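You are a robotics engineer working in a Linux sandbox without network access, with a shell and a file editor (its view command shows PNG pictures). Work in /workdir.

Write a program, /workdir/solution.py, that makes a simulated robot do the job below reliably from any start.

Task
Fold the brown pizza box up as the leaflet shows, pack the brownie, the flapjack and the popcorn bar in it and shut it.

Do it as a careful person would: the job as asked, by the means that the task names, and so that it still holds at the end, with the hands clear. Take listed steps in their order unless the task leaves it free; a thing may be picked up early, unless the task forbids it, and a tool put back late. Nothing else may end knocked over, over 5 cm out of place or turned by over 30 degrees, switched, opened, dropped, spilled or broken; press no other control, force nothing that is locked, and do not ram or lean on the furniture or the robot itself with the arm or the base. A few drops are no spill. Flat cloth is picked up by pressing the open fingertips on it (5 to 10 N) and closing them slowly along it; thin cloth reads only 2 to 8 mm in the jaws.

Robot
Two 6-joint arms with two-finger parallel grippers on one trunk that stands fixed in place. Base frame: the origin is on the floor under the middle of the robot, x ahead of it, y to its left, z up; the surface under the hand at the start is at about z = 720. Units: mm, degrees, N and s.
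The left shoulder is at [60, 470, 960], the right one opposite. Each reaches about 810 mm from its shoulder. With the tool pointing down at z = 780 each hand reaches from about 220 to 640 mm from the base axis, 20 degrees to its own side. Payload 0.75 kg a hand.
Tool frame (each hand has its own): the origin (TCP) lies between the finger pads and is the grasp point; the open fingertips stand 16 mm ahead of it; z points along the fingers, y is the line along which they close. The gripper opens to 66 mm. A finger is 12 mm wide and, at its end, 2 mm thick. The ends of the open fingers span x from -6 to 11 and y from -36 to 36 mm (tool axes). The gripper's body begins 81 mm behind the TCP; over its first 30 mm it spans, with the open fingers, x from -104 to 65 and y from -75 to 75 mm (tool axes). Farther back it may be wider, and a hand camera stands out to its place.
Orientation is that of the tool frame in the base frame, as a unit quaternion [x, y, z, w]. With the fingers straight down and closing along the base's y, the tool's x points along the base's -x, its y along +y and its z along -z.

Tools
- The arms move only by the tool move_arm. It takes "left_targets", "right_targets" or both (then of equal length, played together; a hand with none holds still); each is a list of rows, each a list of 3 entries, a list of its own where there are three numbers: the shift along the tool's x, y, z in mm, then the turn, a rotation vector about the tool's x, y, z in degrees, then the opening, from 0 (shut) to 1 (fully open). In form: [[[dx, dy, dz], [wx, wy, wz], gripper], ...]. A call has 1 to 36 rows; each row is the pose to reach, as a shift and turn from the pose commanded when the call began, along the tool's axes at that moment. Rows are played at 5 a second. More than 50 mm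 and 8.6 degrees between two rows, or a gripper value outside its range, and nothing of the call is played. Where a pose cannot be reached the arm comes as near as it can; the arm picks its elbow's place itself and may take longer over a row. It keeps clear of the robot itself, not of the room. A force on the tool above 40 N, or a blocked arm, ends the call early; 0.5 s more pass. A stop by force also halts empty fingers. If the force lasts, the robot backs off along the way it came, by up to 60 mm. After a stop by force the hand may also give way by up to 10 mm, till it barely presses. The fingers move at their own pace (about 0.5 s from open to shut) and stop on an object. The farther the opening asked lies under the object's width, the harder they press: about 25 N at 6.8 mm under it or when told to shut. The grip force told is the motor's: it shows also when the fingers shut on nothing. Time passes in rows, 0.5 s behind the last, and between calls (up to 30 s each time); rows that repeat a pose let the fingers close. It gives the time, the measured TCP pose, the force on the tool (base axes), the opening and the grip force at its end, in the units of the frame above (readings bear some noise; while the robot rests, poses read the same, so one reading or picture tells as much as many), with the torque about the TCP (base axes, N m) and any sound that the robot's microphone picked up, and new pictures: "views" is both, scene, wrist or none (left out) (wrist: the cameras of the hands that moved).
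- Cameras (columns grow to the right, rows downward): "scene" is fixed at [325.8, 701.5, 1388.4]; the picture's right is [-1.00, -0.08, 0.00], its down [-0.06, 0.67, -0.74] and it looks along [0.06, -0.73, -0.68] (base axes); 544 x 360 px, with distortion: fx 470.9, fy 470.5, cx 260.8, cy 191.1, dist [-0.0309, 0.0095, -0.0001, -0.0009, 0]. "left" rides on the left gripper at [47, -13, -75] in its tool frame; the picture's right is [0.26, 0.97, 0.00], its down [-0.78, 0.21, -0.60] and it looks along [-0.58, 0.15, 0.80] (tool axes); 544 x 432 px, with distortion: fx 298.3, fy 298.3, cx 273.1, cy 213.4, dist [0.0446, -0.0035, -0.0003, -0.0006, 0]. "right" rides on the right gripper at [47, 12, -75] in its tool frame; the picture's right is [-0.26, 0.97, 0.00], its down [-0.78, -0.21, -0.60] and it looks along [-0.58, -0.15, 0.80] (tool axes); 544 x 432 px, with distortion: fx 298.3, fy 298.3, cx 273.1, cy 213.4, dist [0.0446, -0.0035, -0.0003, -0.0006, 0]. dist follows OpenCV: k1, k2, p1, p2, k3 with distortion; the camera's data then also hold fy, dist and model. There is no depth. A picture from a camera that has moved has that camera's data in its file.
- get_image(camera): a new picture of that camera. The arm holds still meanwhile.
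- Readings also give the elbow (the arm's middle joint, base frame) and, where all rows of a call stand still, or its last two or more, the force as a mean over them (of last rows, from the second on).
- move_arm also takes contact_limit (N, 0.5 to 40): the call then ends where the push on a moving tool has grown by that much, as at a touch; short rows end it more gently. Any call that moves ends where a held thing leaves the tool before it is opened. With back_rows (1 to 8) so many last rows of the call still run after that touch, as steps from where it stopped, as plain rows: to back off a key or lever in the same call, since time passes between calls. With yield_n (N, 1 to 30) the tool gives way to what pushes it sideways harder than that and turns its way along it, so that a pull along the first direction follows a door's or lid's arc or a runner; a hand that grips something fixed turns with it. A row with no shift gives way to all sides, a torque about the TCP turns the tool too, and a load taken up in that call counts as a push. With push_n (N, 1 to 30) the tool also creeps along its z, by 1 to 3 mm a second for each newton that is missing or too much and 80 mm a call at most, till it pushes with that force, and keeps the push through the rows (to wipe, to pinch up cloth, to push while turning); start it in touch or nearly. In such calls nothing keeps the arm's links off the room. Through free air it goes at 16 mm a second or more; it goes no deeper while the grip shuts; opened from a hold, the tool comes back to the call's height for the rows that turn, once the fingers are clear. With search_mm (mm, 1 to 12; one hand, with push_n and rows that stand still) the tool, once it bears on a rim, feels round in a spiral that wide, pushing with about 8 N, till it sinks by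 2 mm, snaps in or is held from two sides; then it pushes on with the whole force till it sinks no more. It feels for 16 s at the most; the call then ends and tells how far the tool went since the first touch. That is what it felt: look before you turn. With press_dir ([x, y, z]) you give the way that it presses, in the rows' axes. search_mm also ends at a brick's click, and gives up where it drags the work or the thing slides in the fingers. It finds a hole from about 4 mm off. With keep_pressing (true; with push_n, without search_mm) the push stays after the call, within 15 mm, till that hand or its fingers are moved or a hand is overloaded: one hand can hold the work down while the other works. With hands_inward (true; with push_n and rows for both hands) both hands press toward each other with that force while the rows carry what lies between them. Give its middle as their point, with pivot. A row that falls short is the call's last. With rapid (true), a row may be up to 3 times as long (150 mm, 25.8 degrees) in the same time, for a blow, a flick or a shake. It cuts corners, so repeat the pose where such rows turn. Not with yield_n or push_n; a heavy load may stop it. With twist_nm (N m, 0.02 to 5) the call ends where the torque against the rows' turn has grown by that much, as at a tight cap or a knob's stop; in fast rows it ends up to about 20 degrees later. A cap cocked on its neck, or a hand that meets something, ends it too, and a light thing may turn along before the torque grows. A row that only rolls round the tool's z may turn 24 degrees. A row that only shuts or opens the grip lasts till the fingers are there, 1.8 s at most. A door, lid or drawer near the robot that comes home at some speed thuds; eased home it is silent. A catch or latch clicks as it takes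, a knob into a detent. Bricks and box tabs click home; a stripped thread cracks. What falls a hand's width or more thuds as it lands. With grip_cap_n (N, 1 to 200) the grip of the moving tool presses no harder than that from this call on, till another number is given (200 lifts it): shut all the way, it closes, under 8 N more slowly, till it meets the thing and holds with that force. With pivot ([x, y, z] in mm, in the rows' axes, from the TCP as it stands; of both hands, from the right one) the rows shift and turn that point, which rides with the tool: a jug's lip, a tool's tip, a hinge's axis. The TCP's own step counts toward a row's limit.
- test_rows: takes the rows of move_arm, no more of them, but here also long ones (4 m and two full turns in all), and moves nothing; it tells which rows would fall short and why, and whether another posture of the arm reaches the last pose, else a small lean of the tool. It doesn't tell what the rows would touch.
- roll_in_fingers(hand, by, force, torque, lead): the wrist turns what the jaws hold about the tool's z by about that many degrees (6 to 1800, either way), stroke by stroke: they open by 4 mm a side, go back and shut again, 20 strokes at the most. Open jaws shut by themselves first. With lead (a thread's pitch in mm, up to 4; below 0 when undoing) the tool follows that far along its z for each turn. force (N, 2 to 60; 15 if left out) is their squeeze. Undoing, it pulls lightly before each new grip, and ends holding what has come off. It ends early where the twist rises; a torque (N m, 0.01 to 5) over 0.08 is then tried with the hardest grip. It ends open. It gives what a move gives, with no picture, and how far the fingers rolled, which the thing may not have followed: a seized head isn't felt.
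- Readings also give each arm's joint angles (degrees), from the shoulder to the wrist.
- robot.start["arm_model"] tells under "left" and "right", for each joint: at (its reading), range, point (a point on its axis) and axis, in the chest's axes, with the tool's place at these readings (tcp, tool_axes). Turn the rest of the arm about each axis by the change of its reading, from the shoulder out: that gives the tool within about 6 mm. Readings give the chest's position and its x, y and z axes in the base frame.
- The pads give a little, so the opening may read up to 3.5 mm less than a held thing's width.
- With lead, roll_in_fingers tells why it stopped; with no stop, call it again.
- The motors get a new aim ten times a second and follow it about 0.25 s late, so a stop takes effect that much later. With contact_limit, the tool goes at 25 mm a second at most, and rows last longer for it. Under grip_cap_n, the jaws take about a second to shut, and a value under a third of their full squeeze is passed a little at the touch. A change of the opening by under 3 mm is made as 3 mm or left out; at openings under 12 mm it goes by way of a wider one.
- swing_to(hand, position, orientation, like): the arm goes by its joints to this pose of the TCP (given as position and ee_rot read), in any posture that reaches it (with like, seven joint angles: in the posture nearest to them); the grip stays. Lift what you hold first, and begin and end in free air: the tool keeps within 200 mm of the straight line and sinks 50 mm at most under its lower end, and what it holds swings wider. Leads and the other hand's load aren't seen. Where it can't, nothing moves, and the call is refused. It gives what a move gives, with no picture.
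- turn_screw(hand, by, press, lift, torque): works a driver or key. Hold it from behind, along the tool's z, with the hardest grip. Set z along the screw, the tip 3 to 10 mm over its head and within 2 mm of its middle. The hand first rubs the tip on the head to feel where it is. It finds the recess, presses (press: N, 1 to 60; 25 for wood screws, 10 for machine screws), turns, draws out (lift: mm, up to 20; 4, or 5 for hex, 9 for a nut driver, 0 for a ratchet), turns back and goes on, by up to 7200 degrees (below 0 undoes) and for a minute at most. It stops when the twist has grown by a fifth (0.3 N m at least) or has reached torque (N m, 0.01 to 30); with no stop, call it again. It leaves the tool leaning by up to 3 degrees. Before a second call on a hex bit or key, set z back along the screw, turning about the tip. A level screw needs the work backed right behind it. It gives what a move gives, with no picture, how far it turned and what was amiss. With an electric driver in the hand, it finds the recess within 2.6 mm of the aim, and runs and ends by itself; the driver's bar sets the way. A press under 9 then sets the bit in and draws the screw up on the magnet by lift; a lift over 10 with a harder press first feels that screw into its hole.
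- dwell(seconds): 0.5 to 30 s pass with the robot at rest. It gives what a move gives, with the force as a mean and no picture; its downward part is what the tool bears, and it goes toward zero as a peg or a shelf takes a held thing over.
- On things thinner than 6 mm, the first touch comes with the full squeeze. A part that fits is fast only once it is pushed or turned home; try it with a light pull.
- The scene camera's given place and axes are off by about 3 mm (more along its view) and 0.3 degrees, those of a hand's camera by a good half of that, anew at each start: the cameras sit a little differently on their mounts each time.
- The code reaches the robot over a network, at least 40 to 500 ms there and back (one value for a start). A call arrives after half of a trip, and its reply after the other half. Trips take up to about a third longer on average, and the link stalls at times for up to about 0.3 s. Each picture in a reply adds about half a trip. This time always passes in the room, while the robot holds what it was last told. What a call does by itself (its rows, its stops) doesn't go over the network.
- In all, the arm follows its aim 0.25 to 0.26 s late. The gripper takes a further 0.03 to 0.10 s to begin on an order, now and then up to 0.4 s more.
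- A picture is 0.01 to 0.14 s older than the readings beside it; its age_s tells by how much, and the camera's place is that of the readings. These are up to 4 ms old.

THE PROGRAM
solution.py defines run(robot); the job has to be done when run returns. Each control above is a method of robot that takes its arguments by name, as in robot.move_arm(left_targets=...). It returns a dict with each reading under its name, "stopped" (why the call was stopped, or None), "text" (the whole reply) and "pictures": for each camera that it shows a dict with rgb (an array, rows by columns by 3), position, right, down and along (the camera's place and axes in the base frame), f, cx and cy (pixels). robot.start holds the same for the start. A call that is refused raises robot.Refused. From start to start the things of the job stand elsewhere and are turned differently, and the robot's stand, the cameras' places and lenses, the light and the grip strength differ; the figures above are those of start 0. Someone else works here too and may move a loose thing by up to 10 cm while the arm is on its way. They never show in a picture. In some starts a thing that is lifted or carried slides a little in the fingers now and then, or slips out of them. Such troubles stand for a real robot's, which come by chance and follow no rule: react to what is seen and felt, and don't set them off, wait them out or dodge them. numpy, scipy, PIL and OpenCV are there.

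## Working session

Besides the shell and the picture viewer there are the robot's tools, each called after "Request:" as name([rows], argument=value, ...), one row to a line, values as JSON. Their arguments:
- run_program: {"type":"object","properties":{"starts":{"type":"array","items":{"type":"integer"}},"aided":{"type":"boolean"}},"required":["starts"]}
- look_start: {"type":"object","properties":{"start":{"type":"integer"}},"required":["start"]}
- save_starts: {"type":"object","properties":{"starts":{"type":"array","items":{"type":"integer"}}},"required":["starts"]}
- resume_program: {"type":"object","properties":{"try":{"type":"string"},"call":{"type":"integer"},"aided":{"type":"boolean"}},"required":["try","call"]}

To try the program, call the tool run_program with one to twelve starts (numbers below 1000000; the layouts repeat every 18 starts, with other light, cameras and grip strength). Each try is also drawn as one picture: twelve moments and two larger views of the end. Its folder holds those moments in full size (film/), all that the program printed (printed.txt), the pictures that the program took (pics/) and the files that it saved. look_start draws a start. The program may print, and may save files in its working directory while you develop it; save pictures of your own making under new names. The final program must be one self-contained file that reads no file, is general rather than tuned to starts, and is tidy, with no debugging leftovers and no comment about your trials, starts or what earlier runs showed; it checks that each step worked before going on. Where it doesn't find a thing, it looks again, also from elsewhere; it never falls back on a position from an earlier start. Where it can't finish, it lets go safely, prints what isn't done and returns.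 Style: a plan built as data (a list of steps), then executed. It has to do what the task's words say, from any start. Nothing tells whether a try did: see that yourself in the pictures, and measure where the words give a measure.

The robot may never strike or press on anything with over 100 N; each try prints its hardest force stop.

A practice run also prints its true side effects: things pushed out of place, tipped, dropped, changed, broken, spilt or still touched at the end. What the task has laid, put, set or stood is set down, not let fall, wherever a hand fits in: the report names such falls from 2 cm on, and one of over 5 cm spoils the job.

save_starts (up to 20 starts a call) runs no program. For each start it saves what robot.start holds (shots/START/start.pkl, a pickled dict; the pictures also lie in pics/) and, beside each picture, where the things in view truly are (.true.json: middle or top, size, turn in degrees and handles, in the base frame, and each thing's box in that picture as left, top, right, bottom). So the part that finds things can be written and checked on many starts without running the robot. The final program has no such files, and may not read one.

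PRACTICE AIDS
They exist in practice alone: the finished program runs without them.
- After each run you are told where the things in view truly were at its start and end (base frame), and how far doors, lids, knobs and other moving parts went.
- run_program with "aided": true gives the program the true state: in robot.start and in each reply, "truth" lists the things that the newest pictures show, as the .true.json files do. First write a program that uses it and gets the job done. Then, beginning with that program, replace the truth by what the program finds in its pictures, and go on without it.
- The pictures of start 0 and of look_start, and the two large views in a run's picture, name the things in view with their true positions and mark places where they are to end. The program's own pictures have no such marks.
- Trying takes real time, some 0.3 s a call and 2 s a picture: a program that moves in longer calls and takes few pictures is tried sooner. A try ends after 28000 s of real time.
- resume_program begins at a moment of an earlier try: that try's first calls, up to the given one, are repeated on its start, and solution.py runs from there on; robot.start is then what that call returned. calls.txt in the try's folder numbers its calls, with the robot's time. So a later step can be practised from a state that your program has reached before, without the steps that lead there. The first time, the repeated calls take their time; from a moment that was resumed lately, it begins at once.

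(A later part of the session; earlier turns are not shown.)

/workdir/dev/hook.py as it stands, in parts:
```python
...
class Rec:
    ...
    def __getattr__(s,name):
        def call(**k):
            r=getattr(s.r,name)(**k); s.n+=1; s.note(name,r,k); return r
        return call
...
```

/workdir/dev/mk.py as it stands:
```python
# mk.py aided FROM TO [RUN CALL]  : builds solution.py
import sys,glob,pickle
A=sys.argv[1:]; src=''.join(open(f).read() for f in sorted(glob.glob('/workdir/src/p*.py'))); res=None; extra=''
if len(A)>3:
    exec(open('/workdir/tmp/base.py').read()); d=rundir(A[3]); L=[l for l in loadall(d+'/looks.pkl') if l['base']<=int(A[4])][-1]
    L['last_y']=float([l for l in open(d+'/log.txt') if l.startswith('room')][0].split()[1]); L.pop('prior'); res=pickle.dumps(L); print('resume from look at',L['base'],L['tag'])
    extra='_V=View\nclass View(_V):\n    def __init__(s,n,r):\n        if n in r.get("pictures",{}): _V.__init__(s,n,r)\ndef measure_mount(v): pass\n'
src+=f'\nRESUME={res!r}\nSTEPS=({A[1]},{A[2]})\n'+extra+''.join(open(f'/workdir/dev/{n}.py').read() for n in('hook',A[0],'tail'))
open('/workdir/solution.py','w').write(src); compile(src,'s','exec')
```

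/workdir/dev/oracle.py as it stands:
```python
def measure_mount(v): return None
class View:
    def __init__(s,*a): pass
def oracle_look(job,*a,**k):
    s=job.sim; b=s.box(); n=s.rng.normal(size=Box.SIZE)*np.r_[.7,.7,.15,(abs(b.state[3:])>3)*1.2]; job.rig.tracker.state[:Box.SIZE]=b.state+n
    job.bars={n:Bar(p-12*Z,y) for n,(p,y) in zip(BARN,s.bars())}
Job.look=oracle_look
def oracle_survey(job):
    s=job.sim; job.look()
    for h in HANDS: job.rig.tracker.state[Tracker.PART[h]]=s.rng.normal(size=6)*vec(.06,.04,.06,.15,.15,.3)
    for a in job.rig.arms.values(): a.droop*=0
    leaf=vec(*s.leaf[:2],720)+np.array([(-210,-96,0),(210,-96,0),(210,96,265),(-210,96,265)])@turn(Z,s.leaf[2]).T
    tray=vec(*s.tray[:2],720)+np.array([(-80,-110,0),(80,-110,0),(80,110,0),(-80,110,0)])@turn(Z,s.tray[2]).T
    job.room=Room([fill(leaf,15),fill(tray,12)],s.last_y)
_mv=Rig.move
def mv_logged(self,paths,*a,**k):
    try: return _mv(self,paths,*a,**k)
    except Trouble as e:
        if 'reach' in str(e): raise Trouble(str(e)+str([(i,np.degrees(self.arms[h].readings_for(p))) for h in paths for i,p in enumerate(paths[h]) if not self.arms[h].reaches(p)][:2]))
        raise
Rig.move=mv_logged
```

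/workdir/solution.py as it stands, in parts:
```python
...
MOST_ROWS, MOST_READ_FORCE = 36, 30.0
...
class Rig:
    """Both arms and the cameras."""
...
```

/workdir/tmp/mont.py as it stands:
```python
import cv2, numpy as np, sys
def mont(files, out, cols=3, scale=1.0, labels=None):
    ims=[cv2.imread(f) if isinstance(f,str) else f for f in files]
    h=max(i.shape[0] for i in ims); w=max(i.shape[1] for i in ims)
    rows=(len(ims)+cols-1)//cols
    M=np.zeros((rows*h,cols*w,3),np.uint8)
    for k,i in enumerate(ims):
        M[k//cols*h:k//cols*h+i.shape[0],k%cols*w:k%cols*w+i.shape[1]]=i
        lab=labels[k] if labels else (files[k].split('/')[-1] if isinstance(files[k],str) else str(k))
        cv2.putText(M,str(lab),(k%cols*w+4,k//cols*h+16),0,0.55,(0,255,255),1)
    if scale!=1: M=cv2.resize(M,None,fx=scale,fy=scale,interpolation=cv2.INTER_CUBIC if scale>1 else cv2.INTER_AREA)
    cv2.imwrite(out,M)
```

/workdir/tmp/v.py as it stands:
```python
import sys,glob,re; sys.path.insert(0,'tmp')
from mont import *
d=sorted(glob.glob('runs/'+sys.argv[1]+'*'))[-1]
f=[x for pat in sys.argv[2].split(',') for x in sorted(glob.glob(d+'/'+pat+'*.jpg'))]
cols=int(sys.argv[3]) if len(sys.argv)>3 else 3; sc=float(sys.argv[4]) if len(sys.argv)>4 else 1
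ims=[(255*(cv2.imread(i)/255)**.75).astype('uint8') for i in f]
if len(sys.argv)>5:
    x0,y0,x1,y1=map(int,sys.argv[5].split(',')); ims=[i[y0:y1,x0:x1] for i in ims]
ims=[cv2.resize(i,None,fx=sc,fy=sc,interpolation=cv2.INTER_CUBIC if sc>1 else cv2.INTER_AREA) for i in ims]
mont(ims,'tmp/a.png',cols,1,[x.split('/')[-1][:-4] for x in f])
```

```bash
cd /workdir; ls runs/021_start12 | grep -E 's4|s5' | tr '\n' ' '; ls runs/021_start12/film; cat dev/loc.py; sed -n 1,118p dev/sim.py
```

```text
left_246_s4.jpg left_255_s4.jpg left_259_s4.jpg left_268_s4.jpg left_273_s5.jpg left_282_s5.jpg left_286_s5.jpg left_295_s5.jpg left_299_s5.jpg left_308_s5.jpg left_312_s5.jpg left_321_s5.jpg left_325_s5.jpg left_334_s5.jpg left_338_s5.jpg left_347_s5.jpg right_247_s4.jpg right_254_s4.jpg right_260_s4.jpg right_267_s4.jpg right_274_s5.jpg right_281_s5.jpg right_287_s5.jpg right_294_s5.jpg right_300_s5.jpg right_307_s5.jpg right_313_s5.jpg right_320_s5.jpg right_326_s5.jpg right_333_s5.jpg right_339_s5.jpg right_346_s5.jpg scene_256_s4.jpg scene_269_s4.jpg scene_283_s5.jpg scene_296_s5.jpg scene_309_s5.jpg scene_322_s5.jpg scene_335_s5.jpg scene_348_s5.jpg 00_0s.png
01_53s.png
02_100s.png
03_148s.png
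04_196s.png
05_263s.png
06_351s.png
07_437s.png
08_507s.png
09_584s.png
10_656s.png
11_701s.png
# local run: loc.py STARTS [from [to]] [-v] [-p]   (states are cached per step in /tmp/st)
import sys; ARG=sys.argv[1:]
exec(open('/workdir/dev/sim.py').read())
V='-v' in ARG; PIC='-p' in ARG; ARG=[a for a in ARG if a[0]!='-']; os.makedirs('/tmp/st',exist_ok=True); np.set_printoptions(precision=0)
ABB=lambda n:''.join(w[0] for w in n.split()).upper() if ' ' in n else n
def ANG(b,ref=None): return ' '.join(f"{ABB(p.name)}={b[p.name]:.0f}" for p in PANELS[1:] if abs(b[p.name]-(ref[p.name] if ref else 0))>1.5)
exec(open('/workdir/dev/oracle.py').read())
def one(st):
    s=Sim(st); out=[]; ims=[]; a,b=int(ARG[1]) if len(ARG)>1 else 0,int(ARG[2]) if len(ARG)>2 else len(PLAN); s.last_y=box_points(s.box())[:,1].min()-10
    if a: s.load(pickle.load(open(f'/tmp/st/{st}_{a}','rb')))
    job=Job(s); job.sim=s; oracle_survey(job); mv=s.move_arm; ref=[s.box()]
    def move(**k):
        r=mv(**k)
        if V: print(f"   t{r['time']:.0f}",*[f"{h[0]}{len(k[h+'_targets'])} e{(job.rig.arms[h].measured(r).pos-job.rig.arms[h].pose.pos)@job.box.axes} F{r[h+'_wrist_force']@job.box.axes} g{r[h+'_grip_width']:.0f}/{r[h+'_gripper_force']:.0f}" for h in HANDS if h+'_targets' in k],s.box().state[:3],ANG(s.box(),ref[0]),r['stopped'] or '',r['text'][5:])
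        if PIC: ims.append(s.draw(*eval(os.environ.get('EYE','()'))))
        return r
    def each(i,T):
        if (ANG(s.box(),ref[0]) or "ALL" in os.environ) and i%int(os.environ['EACH'])==0:
            print(f'      [{len(ims)}]',i,ANG(s.box(),ref[0]),*[f"F{s.force(h)@job.box.axes} g{s.d.qpos[8*HANDS.index(h)+6]*2000:.0f}" for h in T],s.box().state[:3])
            if PIC: ims.append(s.draw(*eval(os.environ.get('EYE','()'))))
    if 'EACH' in os.environ: s.each=each
    if 'TRIES' in os.environ:
        for _,m in PLAN: m.tries=int(os.environ['TRIES'])
    s.move_arm=move; att=job.attempt
    def attempt(m):
        ref[0]=s.box(); s.hits={}; s.peak[:]=0; n=len(out)
        try: return att(m)
        except Trouble as e: out.append(f'!{e}'); raise (KeyError() if 'no room' in str(e) or sum(o[0]=='!' for o in out[-3:])==3 else e)
        finally:
            bad=[f'{k[0]}/{k[1]}:{f:.0f}' for k,f in s.hits.items() if f>.3 and not(('finger' in k[0] and k[1][:4] not in('left','righ')) or k[0]=='table' and 'finger' in k[1])]; s.hits={}
            if len(out)==n: out.append((f'drag{s.box().state[:3]}' if isinstance(m,Drag) else ANG(s.box(),ref[0]) or (str([s.box().to_box(p) for p,y in s.bars()]).replace('array','') if isinstance(m,Pack) else '-'))+(' HIT'+str(bad) if bad else ''))
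            if V: print(out[-1])
    job.attempt=attempt; t0=time.time(); ok=True
    for i in range(a,b):
        try: ok=job.carry_out(PLAN[i][1])
        except (Trouble,KeyError) as e: ok=False
        if not ok: out.append(f'FAILED {i}'); break
        pickle.dump(s.save(),open(f'/tmp/st/{st}_{i+1}','wb'))
    if PIC: mont(eval('ims['+os.environ.get('SEL','-12:')+']'),'/workdir/tmp/a.png',4,1,list(map(str,range(20))))
    return f"{st}: {s.v['t']:.0f}s ({time.time()-t0:.0f}) "+', '.join(out)
if 1:
    import multiprocessing as mp; sts=eval(ARG[0]); sts=[sts] if isinstance(sts,int) else list(sts); one.__module__='__main__'
    for r in (mp.Pool(2).imap(one,sts) if len(sts)>1 else map(one,sts)): print(r,flush=True)
# local MuJoCo stand-in for the robot; vision is replaced by an oracle
import sys,os,glob,pickle,json,time,mujoco,copy
__name__='sim'; exec(open('/workdir/tmp/lay.py').read())
def S(v,k=1e-3): return ' '.join('%.6g'%(x*k) for x in np.ravel(v))
LEAF={0:(692,-143,-100)}
BARN=('brownie','flapjack','popcorn bar')
class Sim:
    class Refused(Exception): pass
    def __init__(s,start,catch=True):
        s.rng=g=np.random.default_rng(start); T=layout(start%18); place=flat_truth(T.values()); s.catch=catch
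        flat=Box(np.r_[place,np.zeros(14)]); far=max(flat.corners(p.name)[:,0].max() for p in PANELS)
        s.leaf=vec(*T['leaflet']['centre'][:2],T['leaflet']['yaw']) if 'leaflet' in T else vec(*LEAF.get(start%18,(max(far+110,place[0]+310),place[1],-90)))
        tray=T.get('small baking tray',T['flapjack']); s.tray=vec(*tray['centre'][:2],tray['yaw'])
        s.k=g.uniform(.25,.36)/176; mu=g.uniform(.4,.55); asset=''
        def panel(p,org):
            nonlocal asset; c=np.where(np.isclose(abs(p.corners),88.8),np.sign(p.corners)*89.9,p.corners); n=p.name; own=c[0] if p.parent else vec(0,0,0); area=cv2.contourArea(c[:,:2].astype('f4'))
            if len(c)==4 and n!='flap': geom=f'type="box" pos="{S(c.mean(0)-own)}" size="{S(np.ptp(c,axis=0)/2+1.5*Z)}"'
            else: asset+=f'<mesh name="{n}" vertex="{S(np.vstack([c-own+1.5*Z,c-own-1.5*Z]))}"/>'; geom=f'type="mesh" mesh="{n}"'
            head=f'pos="{S(own-org)}"><joint name="{n}" axis="{S(p.axis,1)}" range="{-.8 if "ear" in n else -.035} 3.05" armature="4e-5" damping="0.004"/>' if p.parent else f'pos="{S([*place[:2],720])}" euler="0 0 {np.radians(place[2])}"><freejoint name="box"/>'
            return f'<body name="{n}" {head}<geom name="{n}" {geom} mass="{area*5e-7}"/>'+''.join(panel(q,own) for q in PANELS if q.parent==n)+'</body>'
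        box=panel(PANELS[0],0); arms=act=eq=''; s.K={}
        for sg in(1,-1): asset+=f'<mesh name="f{sg}" vertex="{S(finger_shape(sg,0)+np.outer(finger_shape(sg,0)[:,2]>0,.6*Z))}"/>'
        for b,h in enumerate(HANDS):
            K=s.K[h]=vec(75,330,270,70,50,10.4)*g.uniform(.85,1.15,6); fr=vec(.36,3.5,2.3,.15,.13,.06)*g.uniform(.7,1.25,6); ct=f'contype="{2<<b}" conaffinity="{1+(4>>b)}"'
            J=lambda i,ax:f'<joint name="{h}{i}" axis="{S(ax,1)}" armature="{[.1,.4,.4,.05,.05,.02][i]}" damping="{[7,22,18,4,4,.8][i]}" frictionloss="{fr[i]}" solimpfriction=".999 .9999 .001" solreffriction=".004 1"/>'
            M=lambda p,m:f'<inertial pos="{S(p)}" mass="{m}" diaginertia=".003 .003 .003"/>'
            hand=''.join(f'<geom name="{h} {n}" type="box" pos="{S(c.mean(0)+HAND_LENGTH*Z)}" size="{S(np.ptp(c,axis=0)/2)}" {ct}/>' for n,c in zip(('rail','body','d405','cam'),hand_shapes(0)[2:]))
            hand+=''.join(f'<body pos="{S(HAND_LENGTH*Z)}" gravcomp="1"><joint name="{h}f{sg}" type="slide" axis="0 {sg} 0" range="0 .033" armature=".25" damping="60" frictionloss=".4"/><geom name="{h} finger{sg}" type="mesh" mesh="f{sg}" mass=".05" priority="1" friction="{g.uniform(.72,.85)} .003" condim="4" {ct}/></body>' for sg in(1,-1))
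            arms+=f'<body pos="{S(SHOULDER[h])}" gravcomp="1">{J(0,Z)}{J(1,Y)}{M(200*Z,.8)}<body pos="{S(UPPER_ARM)}" gravcomp="1">{J(2,Y)}{M(150*Z,.7)}<geom name="{h} arm" type="capsule" fromto="0 0 0 0 0 .3" size=".035" {ct}/><body pos="0 0 .3" gravcomp="1">{J(3,Z)}{J(4,Y)}{J(5,Z)}{M(80*Z,.6)}{hand}</body></body></body>'
            act+=''.join(f'<position joint="{h}{i}" kp="{K[i]}"/>' for i in range(6))+f'<position joint="{h}f1" kp="14800" forcerange="-50 50"/>'; eq+=f'<joint joint1="{h}f1" joint2="{h}f-1" solref=".004 1" solimp=".99 .999 .001"/>'
        asset+=f'<mesh name="leaf" vertex="{S([(x,y,z) for x in(-210,210) for y,z in((-96,0),(96,0),(96,265))])}"/>'
        bars=''.join(f'<body name="{n}" pos="{S(T[n]["centre"])}" euler="0 0 {np.radians(T[n]["yaw"])}"><freejoint/><geom name="{n}" type="box" size=".059 .019 .012" mass=".07"/></body>' for n in BARN if n in T)
        s.m=m=mujoco.MjModel.from_xml_string(f'''<mujoco><compiler angle="radian"/><option timestep=".002" cone="elliptic" impratio="30" integrator="implicitfast"><flag multiccd="enable"/></option>
<default><geom friction="{mu}" solref=".004 1" solimp=".99 .999 .001"/></default><asset>{asset}</asset><worldbody><geom name="table" type="plane" pos="0 0 .72" size="2 2 1"/>
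<geom name="platform" type="box" pos="0 0 .8" size=".185 .6 .025"/><geom name="leaflet" type="mesh" mesh="leaf" pos="{S([*s.leaf[:2],720])}" euler="0 0 {np.radians(s.leaf[2])}"/>
<geom name="tray" type="box" pos="{S([*s.tray[:2],722])}" euler="0 0 {np.radians(s.tray[2])}" size=".08 .11 .002"/>{arms}{box}{bars}</worldbody><actuator>{act}</actuator><equality>{eq}</equality></mujoco>''')
        s.d=d=mujoco.MjData(m); st=pickle.load(open(f'/workdir/shots/{start%18}/start.pkl','rb'))
        s.adr=np.array([m.joint(p.name).qposadr[0] for p in PANELS[1:]]); s.jid=np.array([m.joint(p.name).id for p in PANELS[1:]])
        m.jnt_stiffness[s.jid]=[s.k*np.linalg.norm(p.corners[0]-p.corners[-1]) for p in PANELS[1:]]
        s.v=dict(rest=np.zeros(14),top=np.zeros(14),lock=np.zeros(14,bool),cmd={},cap={h:25 for h in HANDS},g={h:66. for h in HANDS},aim={},t=0.)
        for b,h in enumerate(HANDS):
            q=read_joints(st,h); d.qpos[8*b:8*b+8]=[*q,.033,.033]; d.ctrl[7*b:7*b+7]=[*q,.033]; s.v['cmd'][h]=forward(h,q); s.v['aim'][h]=q
        mujoco.mj_forward(m,d); s.hits={}; s.peak=np.zeros(14); s.sound=''; s.start=s.reply()
    def each(s,i,T): pass
    def save(s): return copy.deepcopy((s.d.qpos,s.d.qvel,s.d.ctrl,s.v))
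    def load(s,x): s.d.qpos[:],s.d.qvel[:],s.d.ctrl[:],s.v=copy.deepcopy(x); s.tick(); s.start=s.reply()
    def q(s,h): b=8*HANDS.index(h); return s.d.qpos[b:b+6].copy()
    def box(s):
        b=s.d.body('bottom'); R=b.xmat.reshape(3,3); return Box(np.r_[b.xpos[:2]*1000,np.degrees(np.arctan2(R[1,0],R[0,0]))%360,np.degrees(s.d.qpos[s.adr])])
    def bars(s): return [(s.d.body(n).xpos*1000,np.degrees(np.arctan2(*s.d.body(n).xmat[[3,0]]))) for n in BARN if mujoco.mj_name2id(s.m,1,n)>0]
    def force(s,h):
        b=7*HANDS.index(h); fr=np.zeros(s.m.nv); k=s.d.efc_type==1; fr[s.d.efc_id[k]]=s.d.efc_force[k]
        return -np.linalg.pinv(jacobian(h,s.q(h))[:3].T/1000)@(s.d.actuator_force[b:b+6]-(s.m.dof_damping*s.d.qvel)[b//7*8:][:6]+fr[b//7*8:][:6]*vec(0,.42,0,0,0,0))
    def tick(s):
        v,m,d=s.v,s.m,s.d; th=np.degrees(d.qpos[s.adr]); r=v['rest']; s.peak=np.maximum(s.peak,th)
        r[:]=np.maximum(r,np.minimum(.6*(th-14),1e9)); v['top']=np.maximum(v['top'],r); r[:]=np.minimum(r,th+14+.3*r); r+=np.maximum(.6*th-r,0)*(th>8)*.02/20
        for ids,on in(([0,1,2],th[0]>82 and th[:3].sum()>264),([3,4],s.catch and th[3:5].sum()>176 and th[3]>80)):
            if on and not v['lock'][ids[0]]: v['lock'][ids]=True; s.sound='sound: a click'
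        m.qpos_spring[s.adr]=np.radians(np.where(v['lock'],th+3*(90-th),r))
        for b,h in enumerate(HANDS):
            c=d.ctrl[7*b:7*b+7]; c[:6]+=(v['aim'][h]-c[:6])*.12; rate=.02*(.066 if v['cap'][h]>=25 or v['g'][h]/2000>c[6] else .033)
            c[6]+=np.clip((v['g'][h] if v['g'][h]>0 else -6.8)/2000-c[6],-rate,rate); c[6]=max(c[6],d.qpos[8*b+6]-.004); m.actuator_forcerange[7*b+6,0]=-2*min(v['cap'][h],25)
        mujoco.mj_step(m,d,10); v['t']+=.02
    def note(s):
        f=np.zeros(6)
        for i,(a,b) in enumerate(s.d.contact.geom):
            if max(s.m.geom_contype[a],s.m.geom_contype[b])>1 or 0<min(a,b)<4 and s.m.geom(max(a,b)).name not in BARN:
                mujoco.mj_contactForce(s.m,s.d,i,f); k=tuple(s.m.geom(x).name for x in sorted((a,b))); s.hits[k]=max(s.hits.get(k,0),f[0])
    def wait(s,t):
        for i in range(round(t/.02)): s.tick()
        s.note()
    def reply(s,stopped=None):
        r=dict(time=s.v['t'],stopped=stopped,text='time\n'+s.sound,pictures={}); s.sound=''
        for b,h in enumerate(HANDS):
            q=s.q(h); p,R=forward(h,q)
            r.update({h+'_position':p,h+'_ee_rot':Rotation.from_matrix(R).as_quat(),h+'_joint angles':np.insert(np.degrees(q)*JOINT_SIGNS[h],2,0),h+'_wrist_force':s.force(h),h+'_torque':np.zeros(3),h+'_grip_width':round(max(s.d.qpos[8*b+6]*2000,0),1),h+'_gripper_force':round(abs(s.d.actuator_force[7*b+6])/2,1)})
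        return r
    def get_image(s,camera): s.wait(.3); return dict(pictures={})
    def swing_to(s,hand,position,orientation):
        c=s.v['cmd'][hand]=vec(*position),Rotation.from_quat(orientation).as_matrix(); a,b=s.v['aim'][hand],inverse(hand,*c)
        for x in np.linspace(0,1,20): s.v['aim'][hand]=a+x*(b-a); s.wait(.1)
        s.wait(.5); return s.reply()
    def dwell(s,seconds): s.wait(seconds); return s.reply()
    def move_arm(s,views=None,grip_cap_n=None,**k):
        T={h:k.pop(h+'_targets') for h in HANDS if h+'_targets' in k}; assert not k,k; v=s.v; s.wait(.3); c0=dict(v['cmd']); stop=None
        for h,R in T.items():
            if grip_cap_n: v['cap'][h]=grip_cap_n
            for a,b in zip([[[0,0,0],[0,0,0],0]]+R,R):
                if not(len(R)<=36 and np.linalg.norm(np.subtract(a[0],b[0]))<50 and np.degrees(np.linalg.norm(rotvec(spin(np.radians(a[1])).T@spin(np.radians(b[1])))))<8.6): raise s.Refused(f'row too long {a} {b}')
        for i in range(len(R)):
            a=dict(v['aim'])
            for h in T: p,w,g=T[h][i]; v['cmd'][h]=c0[h][0]+c0[h][1]@p,c0[h][1]@spin(np.radians(w)); v['g'][h]=66*g
            b={h:inverse(h,*v['cmd'][h]) for h in T}
            for j in range(10):
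                for h in T: v['aim'][h]=a[h]+(b[h]-a[h])*(j+1)/10
                s.tick()
            s.note(); s.each(i,T)
            if max(np.linalg.norm(s.force(h)) for h in T)>40:
                stop='force'
                for h in T: v['aim'][h]=s.q(h); v['cmd'][h]=forward(h,s.q(h))
                break
        s.wait(.5); return s.reply(stop)
    def draw(s,eye=(330,0,130),at=(0,0,40),f=330,size=(400,300)):
        from scipy.spatial import ConvexHull
        B=s.box(); eye,at=B.to_base(eye),B.to_base(at); z=unit(at-eye); x=unit(np.cross(z,Z)); A=np.c_[x,np.cross(z,x),z]; m,d=s.m,s.d; F=[]
        for i in range(2,m.ngeom):
            if m.geom_type[i]==7: k=m.geom_dataid[i]; V=m.mesh_vert[m.mesh_vertadr[k]:][:m.mesh_vertnum[k]]
            elif m.geom_type[i]==6: V=block(*[(-a,a) for a in m.geom_size[i]])
            else: continue
            F.append((((d.geom_xpos[i]+V@d.geom_xmat[i].reshape(3,3).T)*1000-eye)@A,{2:(200,120,90),4:(90,170,90)}.get(m.geom_contype[i],(110,160,220) if i>3 else(200,200,200))))
        im=np.full((size[1],size[0],3),255,'uint8'); D=np.full(im.shape[:2],1e9); yy,xx=np.mgrid[:size[1],:size[0]]; ray=np.dstack([(xx-size[0]/2)/f,(yy-size[1]/2)/f,np.ones_like(xx)])
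        for V,col in F:
            if V[:,2].min()<20: continue
            H=ConvexHull(V); P=V[:,:2]/V[:,2:]*f+vec(*size)/2
            for t,e in zip(H.simplices,H.equations):
                if e[3]<=0: continue
                k=np.nonzero(cv2.fillConvexPoly(np.zeros(D.shape,'uint8'),P[t].round().astype('i4'),1)); dep=np.clip(-e[3]/(ray[k]@e[:3]),V[t,2].min(),V[t,2].max()); o=dep<D[k]; k=k[0][o],k[1][o]; D[k]=dep[o]; im[k]=vec(*col)*(.72+.28*(A@e[:3])@unit(vec(-.3,.5,1)))
        return im
```

```bash
cd /workdir; python3 tmp/v.py 021_start12 'left_273,right_274,right_281,left_282,scene_283,right_267' 3 0.9
```

```text
(no output)
```

View /workdir/tmp/a.png

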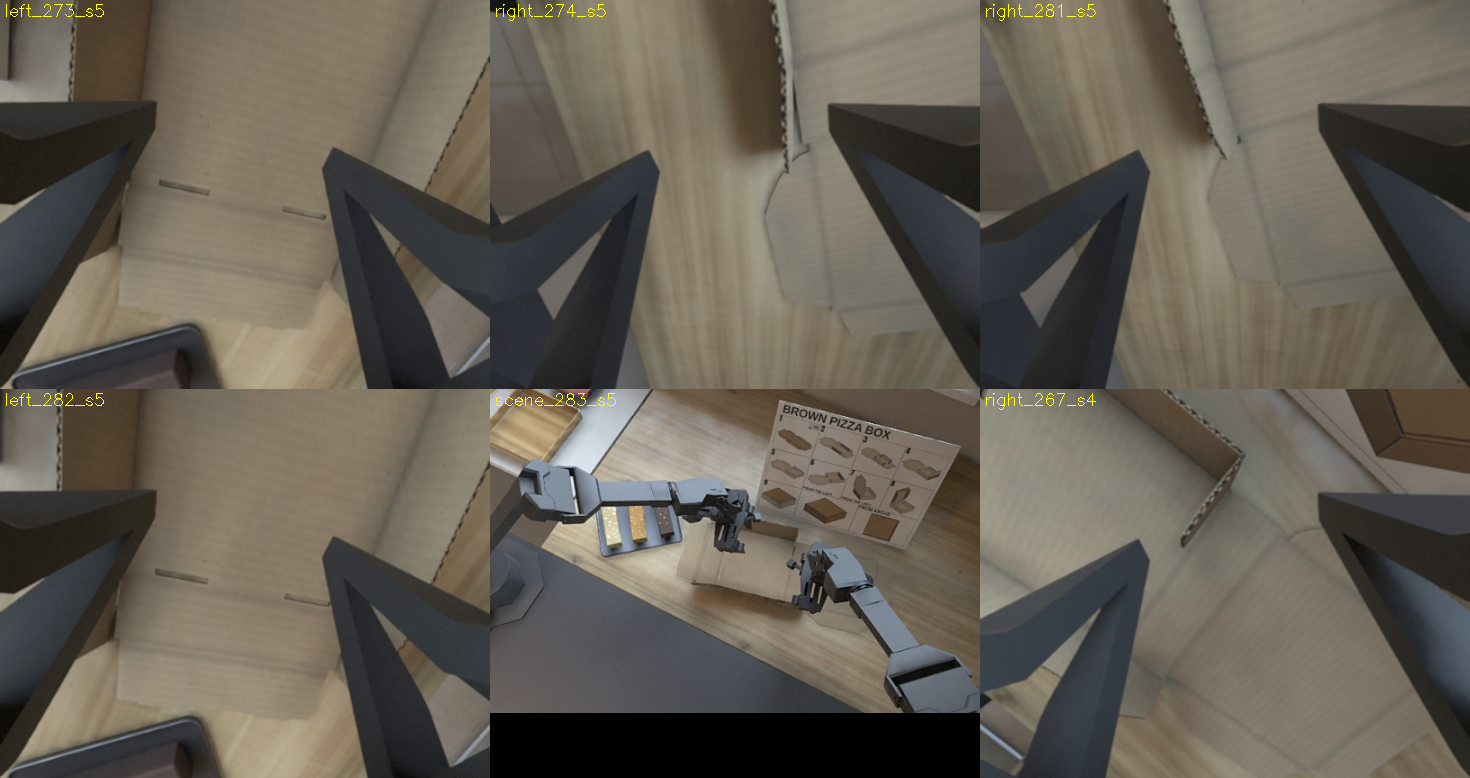

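```bash
cd /workdir; python3 - <<'E'
import re
s=open('dev/hook.py').read()
s=s.replace("            r=getattr(s.r,name)(**k); s.n+=1","            if name=='move_arm' and Rec.watch: k['views']=Rec.watch\n            r=getattr(s.r,name)(**k); s.n+=1").replace("    tag=''\n","    tag=''; watch=None\n")
s+='''
_move=Rig.move; WATCH=None
def move_watched(self,paths,**k):
    global MOST_ROWS
    if WATCH and not k.get('free') and max(map(len,paths.values()))>4: MOST_ROWS,Rec.watch=WATCH
    try: return _move(self,paths,**k)
    finally: MOST_ROWS,Rec.watch=36,None
Rig.move=move_watched
'''
open('dev/hook.py','w').write(s)
s=open('dev/mk.py').read()
s=s.replace("import sys,glob,pickle","import sys,glob,pickle,os").replace("open('/workdir/solution.py','w')","src+='\\n'+os.environ.get('X','')+'\\n'\nopen('/workdir/solution.py','w')")
open('dev/mk.py','w').write(s)
E
X="WATCH=(3,'wrist'); Ear.tries=1" python3 dev/mk.py aided 5 6 021_start12 269; sed -n '266,272p' runs/021_start12/calls.txt | cut -c1-150; head -3 runs/021_start12/calls.txt | cut -c1-200
```

```text
resume from look at 266 s4
266 551.8 s move_arm
267 551.9 s get_image
268 552.1 s get_image
269 552.2 s get_image
270 560.6 s move_arm
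271 564.8 s move_arm
272 567.6 s move_arm
1 1.4 s swing_to
2 3.0 s swing_to
3 3.0 s get_image
```

Request:
resume_program(try="021_start12", call=266, aided=true)

```text
start 12: the program ran to its end; ended at 595 s after 27 calls; force stops 0; side effects: none; picture: runs/022_start12/film.png
truly, at the start (base frame, mm): brown pizza box middle [366.0, -72.0, 721.0], turned -162.0 degrees; brownie middle [421.0, 251.0, 736.0], turned 42.0 degrees; brown pizza box inside top [366.0, -74.0, 723.0], turned -162.0 degrees; flapjack middle [376.0, 305.0, 736.0], turned 38.0 degrees; popcorn bar middle [332.0, 358.0, 736.0], turned 41.0 degrees; small baking tray middle [376.0, 305.0, 723.0], turned 40.0 degrees; brown pizza box front wall middle [330.0, 39.0, 721.0], turned to -0.0 degrees (shut 90.0, open 0.0); brown pizza box wall top middle [322.0, 65.0, 721.0], turned to -0.0 degrees (shut 90.0, open 0.0); brown pizza box inner wall middle [313.0, 91.0, 721.0], turned to 0.0 degrees (shut 90.0, open 0.0); brown pizza box left side middle [472.0, -38.0, 721.0], turned to 0.0 degrees (shut 90.0, open 0.0); brown pizza box right side middle [260.0, -106.0, 721.0], turned to 0.0 degrees (shut 90.0, open 0.0); brown pizza box left front ear middle [435.0, 74.0, 721.0], turned to -0.0 degrees (shut 90.0, open 0.0); brown pizza box right front ear middle [224.0, 6.0, 721.0], turned to -0.0 degrees (shut 90.0, open 0.0); brown pizza box back wall middle [402.0, -183.0, 721.0], turned to -0.0 degrees (shut 90.0, open 0.0); brown pizza box left back ear middle [507.0, -148.0, 721.0], turned to 0.0 degrees (shut 90.0, open 0.0); brown pizza box right back ear middle [296.0, -216.0, 721.0], turned to 0.0 degrees (shut 90.0, open 0.0)
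truly, at the end (base frame, mm): brown pizza box middle [418.0, -29.0, 721.0], turned -167.0 degrees; brownie middle [421.0, 251.0, 736.0], turned 42.0 degrees; brown pizza box inside top [418.0, -31.0, 723.0], turned -167.0 degrees; flapjack middle [377.0, 305.0, 736.0], turned 38.0 degrees; popcorn bar middle [332.0, 359.0, 736.0], turned 41.0 degrees; brown pizza box right back ear middle [357.0, -163.0, 746.0], turned to 1.4 degrees (shut 90.0, open 0.0); brown pizza box left side middle [511.0, -7.0, 744.0], turned to 67.6 degrees (shut 90.0, open 0.0); brown pizza box front wall middle [391.0, 84.0, 722.0], turned to 1.0 degrees (shut 90.0, open 0.0); brown pizza box left front ear middle [487.0, 108.0, 743.0], turned to -7.8 degrees (shut 90.0, open 0.0); brown pizza box right side middle [329.0, -51.0, 746.0], turned to 78.5 degrees (shut 90.0, open 0.0); brown pizza box wall top middle [384.0, 111.0, 722.0], turned to -0.1 degrees (shut 90.0, open 0.0); brown pizza box back wall middle [445.0, -142.0, 722.0], turned to 0.0 degrees (shut 90.0, open 0.0); brown pizza box left back ear middle [507.0, -98.0, 755.0], turned to 90.7 degrees (shut 90.0, open 0.0); brown pizza box right front ear middle [298.0, 63.0, 745.0], turned to -8.0 degrees (shut 90.0, open 0.0); brown pizza box inner wall middle [378.0, 138.0, 723.0], turned to -0.0 degrees (shut 90.0, open 0.0); brown pizza box right lid wing middle [373.0, -277.0, 722.0], turned to 0.1 degrees (shut 90.0, open 0.0)
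truly, parts that move: brown pizza box front wall turns from 90 (shut) to 0 (open) degrees: -0 at the start, -0 to 1.1 on the way, 1 at the end; brown pizza box wall top turns from 90 (shut) to 0 (open) degrees: -0 at the start, -0.1 to -0 on the way, -0.1 at the end; brown pizza box inner wall turns from 90 (shut) to 0 (open) degrees: 0 at the start, 0 to 0 on the way, -0 at the end; brown pizza box left side turns from 90 (shut) to 0 (open) degrees: 0 at the start, 0 to 144.7 on the way, 67.6 at the end; brown pizza box right side turns from 90 (shut) to 0 (open) degrees: 0 at the start, 0 to 144.8 on the way, 78.5 at the end; brown pizza box left front ear turns from 90 (shut) to 0 (open) degrees: -0 at the start, -21.8 to 0.1 on the way, -7.8 at the end; brown pizza box right front ear turns from 90 (shut) to 0 (open) degrees: -0 at the start, -22.6 to 0.5 on the way, -8 at the end; brown pizza box back wall turns from 90 (shut) to 0 (open) degrees: -0 at the start, -4.7 to 0.2 on the way, 0 at the end
FAILED 5
```

```bash
cd /workdir; ls runs/022_start12 | tr '\n' ' '; grep -v '^ ' runs/022_start12/log.txt | cut -c1-190 | tail -20;  python3 tmp/v.py 022_start12 'right_01[4-9],right_02[01]' 4 0.7
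```

```text
calls.txt film film.png left_003_survey.jpg left_008_s5.jpg left_026_s5.jpg log.pkl log.txt looks.pkl out.txt pics printed.txt right_004_survey.jpg right_009_s5.jpg right_013_s5.jpg right_014_s5.jpg right_015_s5.jpg right_016_s5.jpg right_017_s5.jpg right_018_s5.jpg right_019_s5.jpg right_020_s5.jpg right_021_s5.jpg right_022_s5.jpg right_025_s5.jpg scene_027_s5.jpg solution.py 10 t572 s5 mov l6: e[-3.9 -1.6  0.9] F[ 3. -3.  5.] T-0.05 g0.0/15.9   
11 t574 s5 mov z[3.5 3.5] l7: e[-3.5 -0.2  1.8] F[-2.  4. 16.] T-0.03 g0.0/15.8   
12 t576 s5 mov r7: e[0.5 0.3 1.5] F[-2. -1.  2.] T0.10 g0.0/17.1   
13 t577 s5 mov r3: e[-3.  -0.9  0.5] F[7. 3. 3.] T-0.09 g0.0/18.0  TRUE [414.0, -31.0, 721.0] 192.0 t0 NBE=-5 front=1 FS=65 FFE=-8 NS=78 FBE=91 NFE=-8 
14 t578 s5 mov r3: e[-1.9 -3.1  0.6] F[6. 2. 4.] T-0.08 g0.0/17.3  TRUE [414.0, -31.0, 721.0] 192.0 t0 NBE=3 front=1 FS=65 FFE=-8 NS=88 FBE=91 NFE=-8 
15 t579 s5 mov r3: e[ 0.6 -1.8 -1.3] F[8. 3. 1.] T-0.02 g0.0/17.3  TRUE [414.0, -31.0, 721.0] 192.0 t0 NBE=12 front=1 FS=65 FFE=-8 NS=96 NFE=-8 FBE=91 
16 t580 s5 mov r3: e[ 1.8  3.5 -3.5] F[11.  8.  4.] T-0.12 g0.0/17.6  TRUE [414.0, -31.0, 723.0] 192.0 t1 NBE=13 front=1 FS=66 back=-3 NS=109 FFE=-8 NFE=-8 FBE=91 
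17 t582 s5 mov r3: e[ 7.   3.1 -4.4] F[14. 10.  6.] T0.02 g0.0/17.6  TRUE [415.0, -31.0, 723.0] 192.0 t1 NBE=13 front=1 FS=68 back=-5 NS=114 FFE=-8 NFE=-8 FBE=91 
18 t583 s5 mov r3: e[ 5.  -2.2 -2.9] F[9. 8. 3.] T-0.06 g0.0/17.3  TRUE [417.0, -29.0, 721.0] 193.0 t0 NBE=2 front=1 FS=68 NS=113 FFE=-8 NFE=-8 FBE=91 
19 t584 s5 mov r3: e[ 1.5 -1.2 -2.4] F[-2.  0.  4.] T0.14 g0.0/17.0  TRUE [417.0, -29.0, 721.0] 193.0 t0 NBE=2 NS=109 front=1 FS=68 FFE=-8 NFE=-8 FBE=91 
20 t586 s5 mov r3: e[ 3.6 -1.1 -3.2] F[-3. -1.  2.] T0.08 g0.0/17.2  TRUE [417.0, -29.0, 721.0] 193.0 t0 NBE=2 NS=97 front=1 FS=68 FFE=-8 NFE=-8 FBE=91 
21 t587 s5 mov r3: e[ 3.7 -1.3 -3.3] F[-2.  1.  2.] T0.11 g0.0/17.0  TRUE [417.0, -29.0, 721.0] 193.0 t0 NBE=2 NS=96 front=1 FS=68 FFE=-8 NFE=-8 FBE=91 
22 t588 s5 mov r2: e[ 3.9 -1.2 -3.4] F[-1. -1.  2.] T0.09 g0.0/17.3  TRUE [417.0, -29.0, 721.0] 193.0 t0 NBE=2 NS=96 front=1 FS=68 FFE=-8 NFE=-8 FBE=91 
23 t592 s5 mov r15: e[-0.9  0.4 -2.2] F[ 0.  0. -5.] T-0.06 g66.0/0.0   
24 t595 s5 mov l11: e[-3.8  0.3 -1.7] F[-2.  2. -4.] T-0.02 g65.7/0.0   
25 t0 s5 get  TRUE [418.0, -29.0, 721.0] 193.0 t0 NBE=1 FS=68 front=1 FFE=-8 NS=78 FBE=91 NFE=-8 
26 t0 s5 get  TRUE [418.0, -29.0, 721.0] 193.0 t0 NBE=1 FS=68 front=1 FFE=-8 NS=78 FBE=91 NFE=-8 
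27 t0 s5 get  TRUE [418.0, -29.0, 721.0] 193.0 t0 NBE=1 FS=68 front=1 FFE=-8 NS=78 FBE=91 NFE=-8 
== 4-27 Ear [418. -29. 193.] FS=68 NBE=1  
== FAILED 5
```

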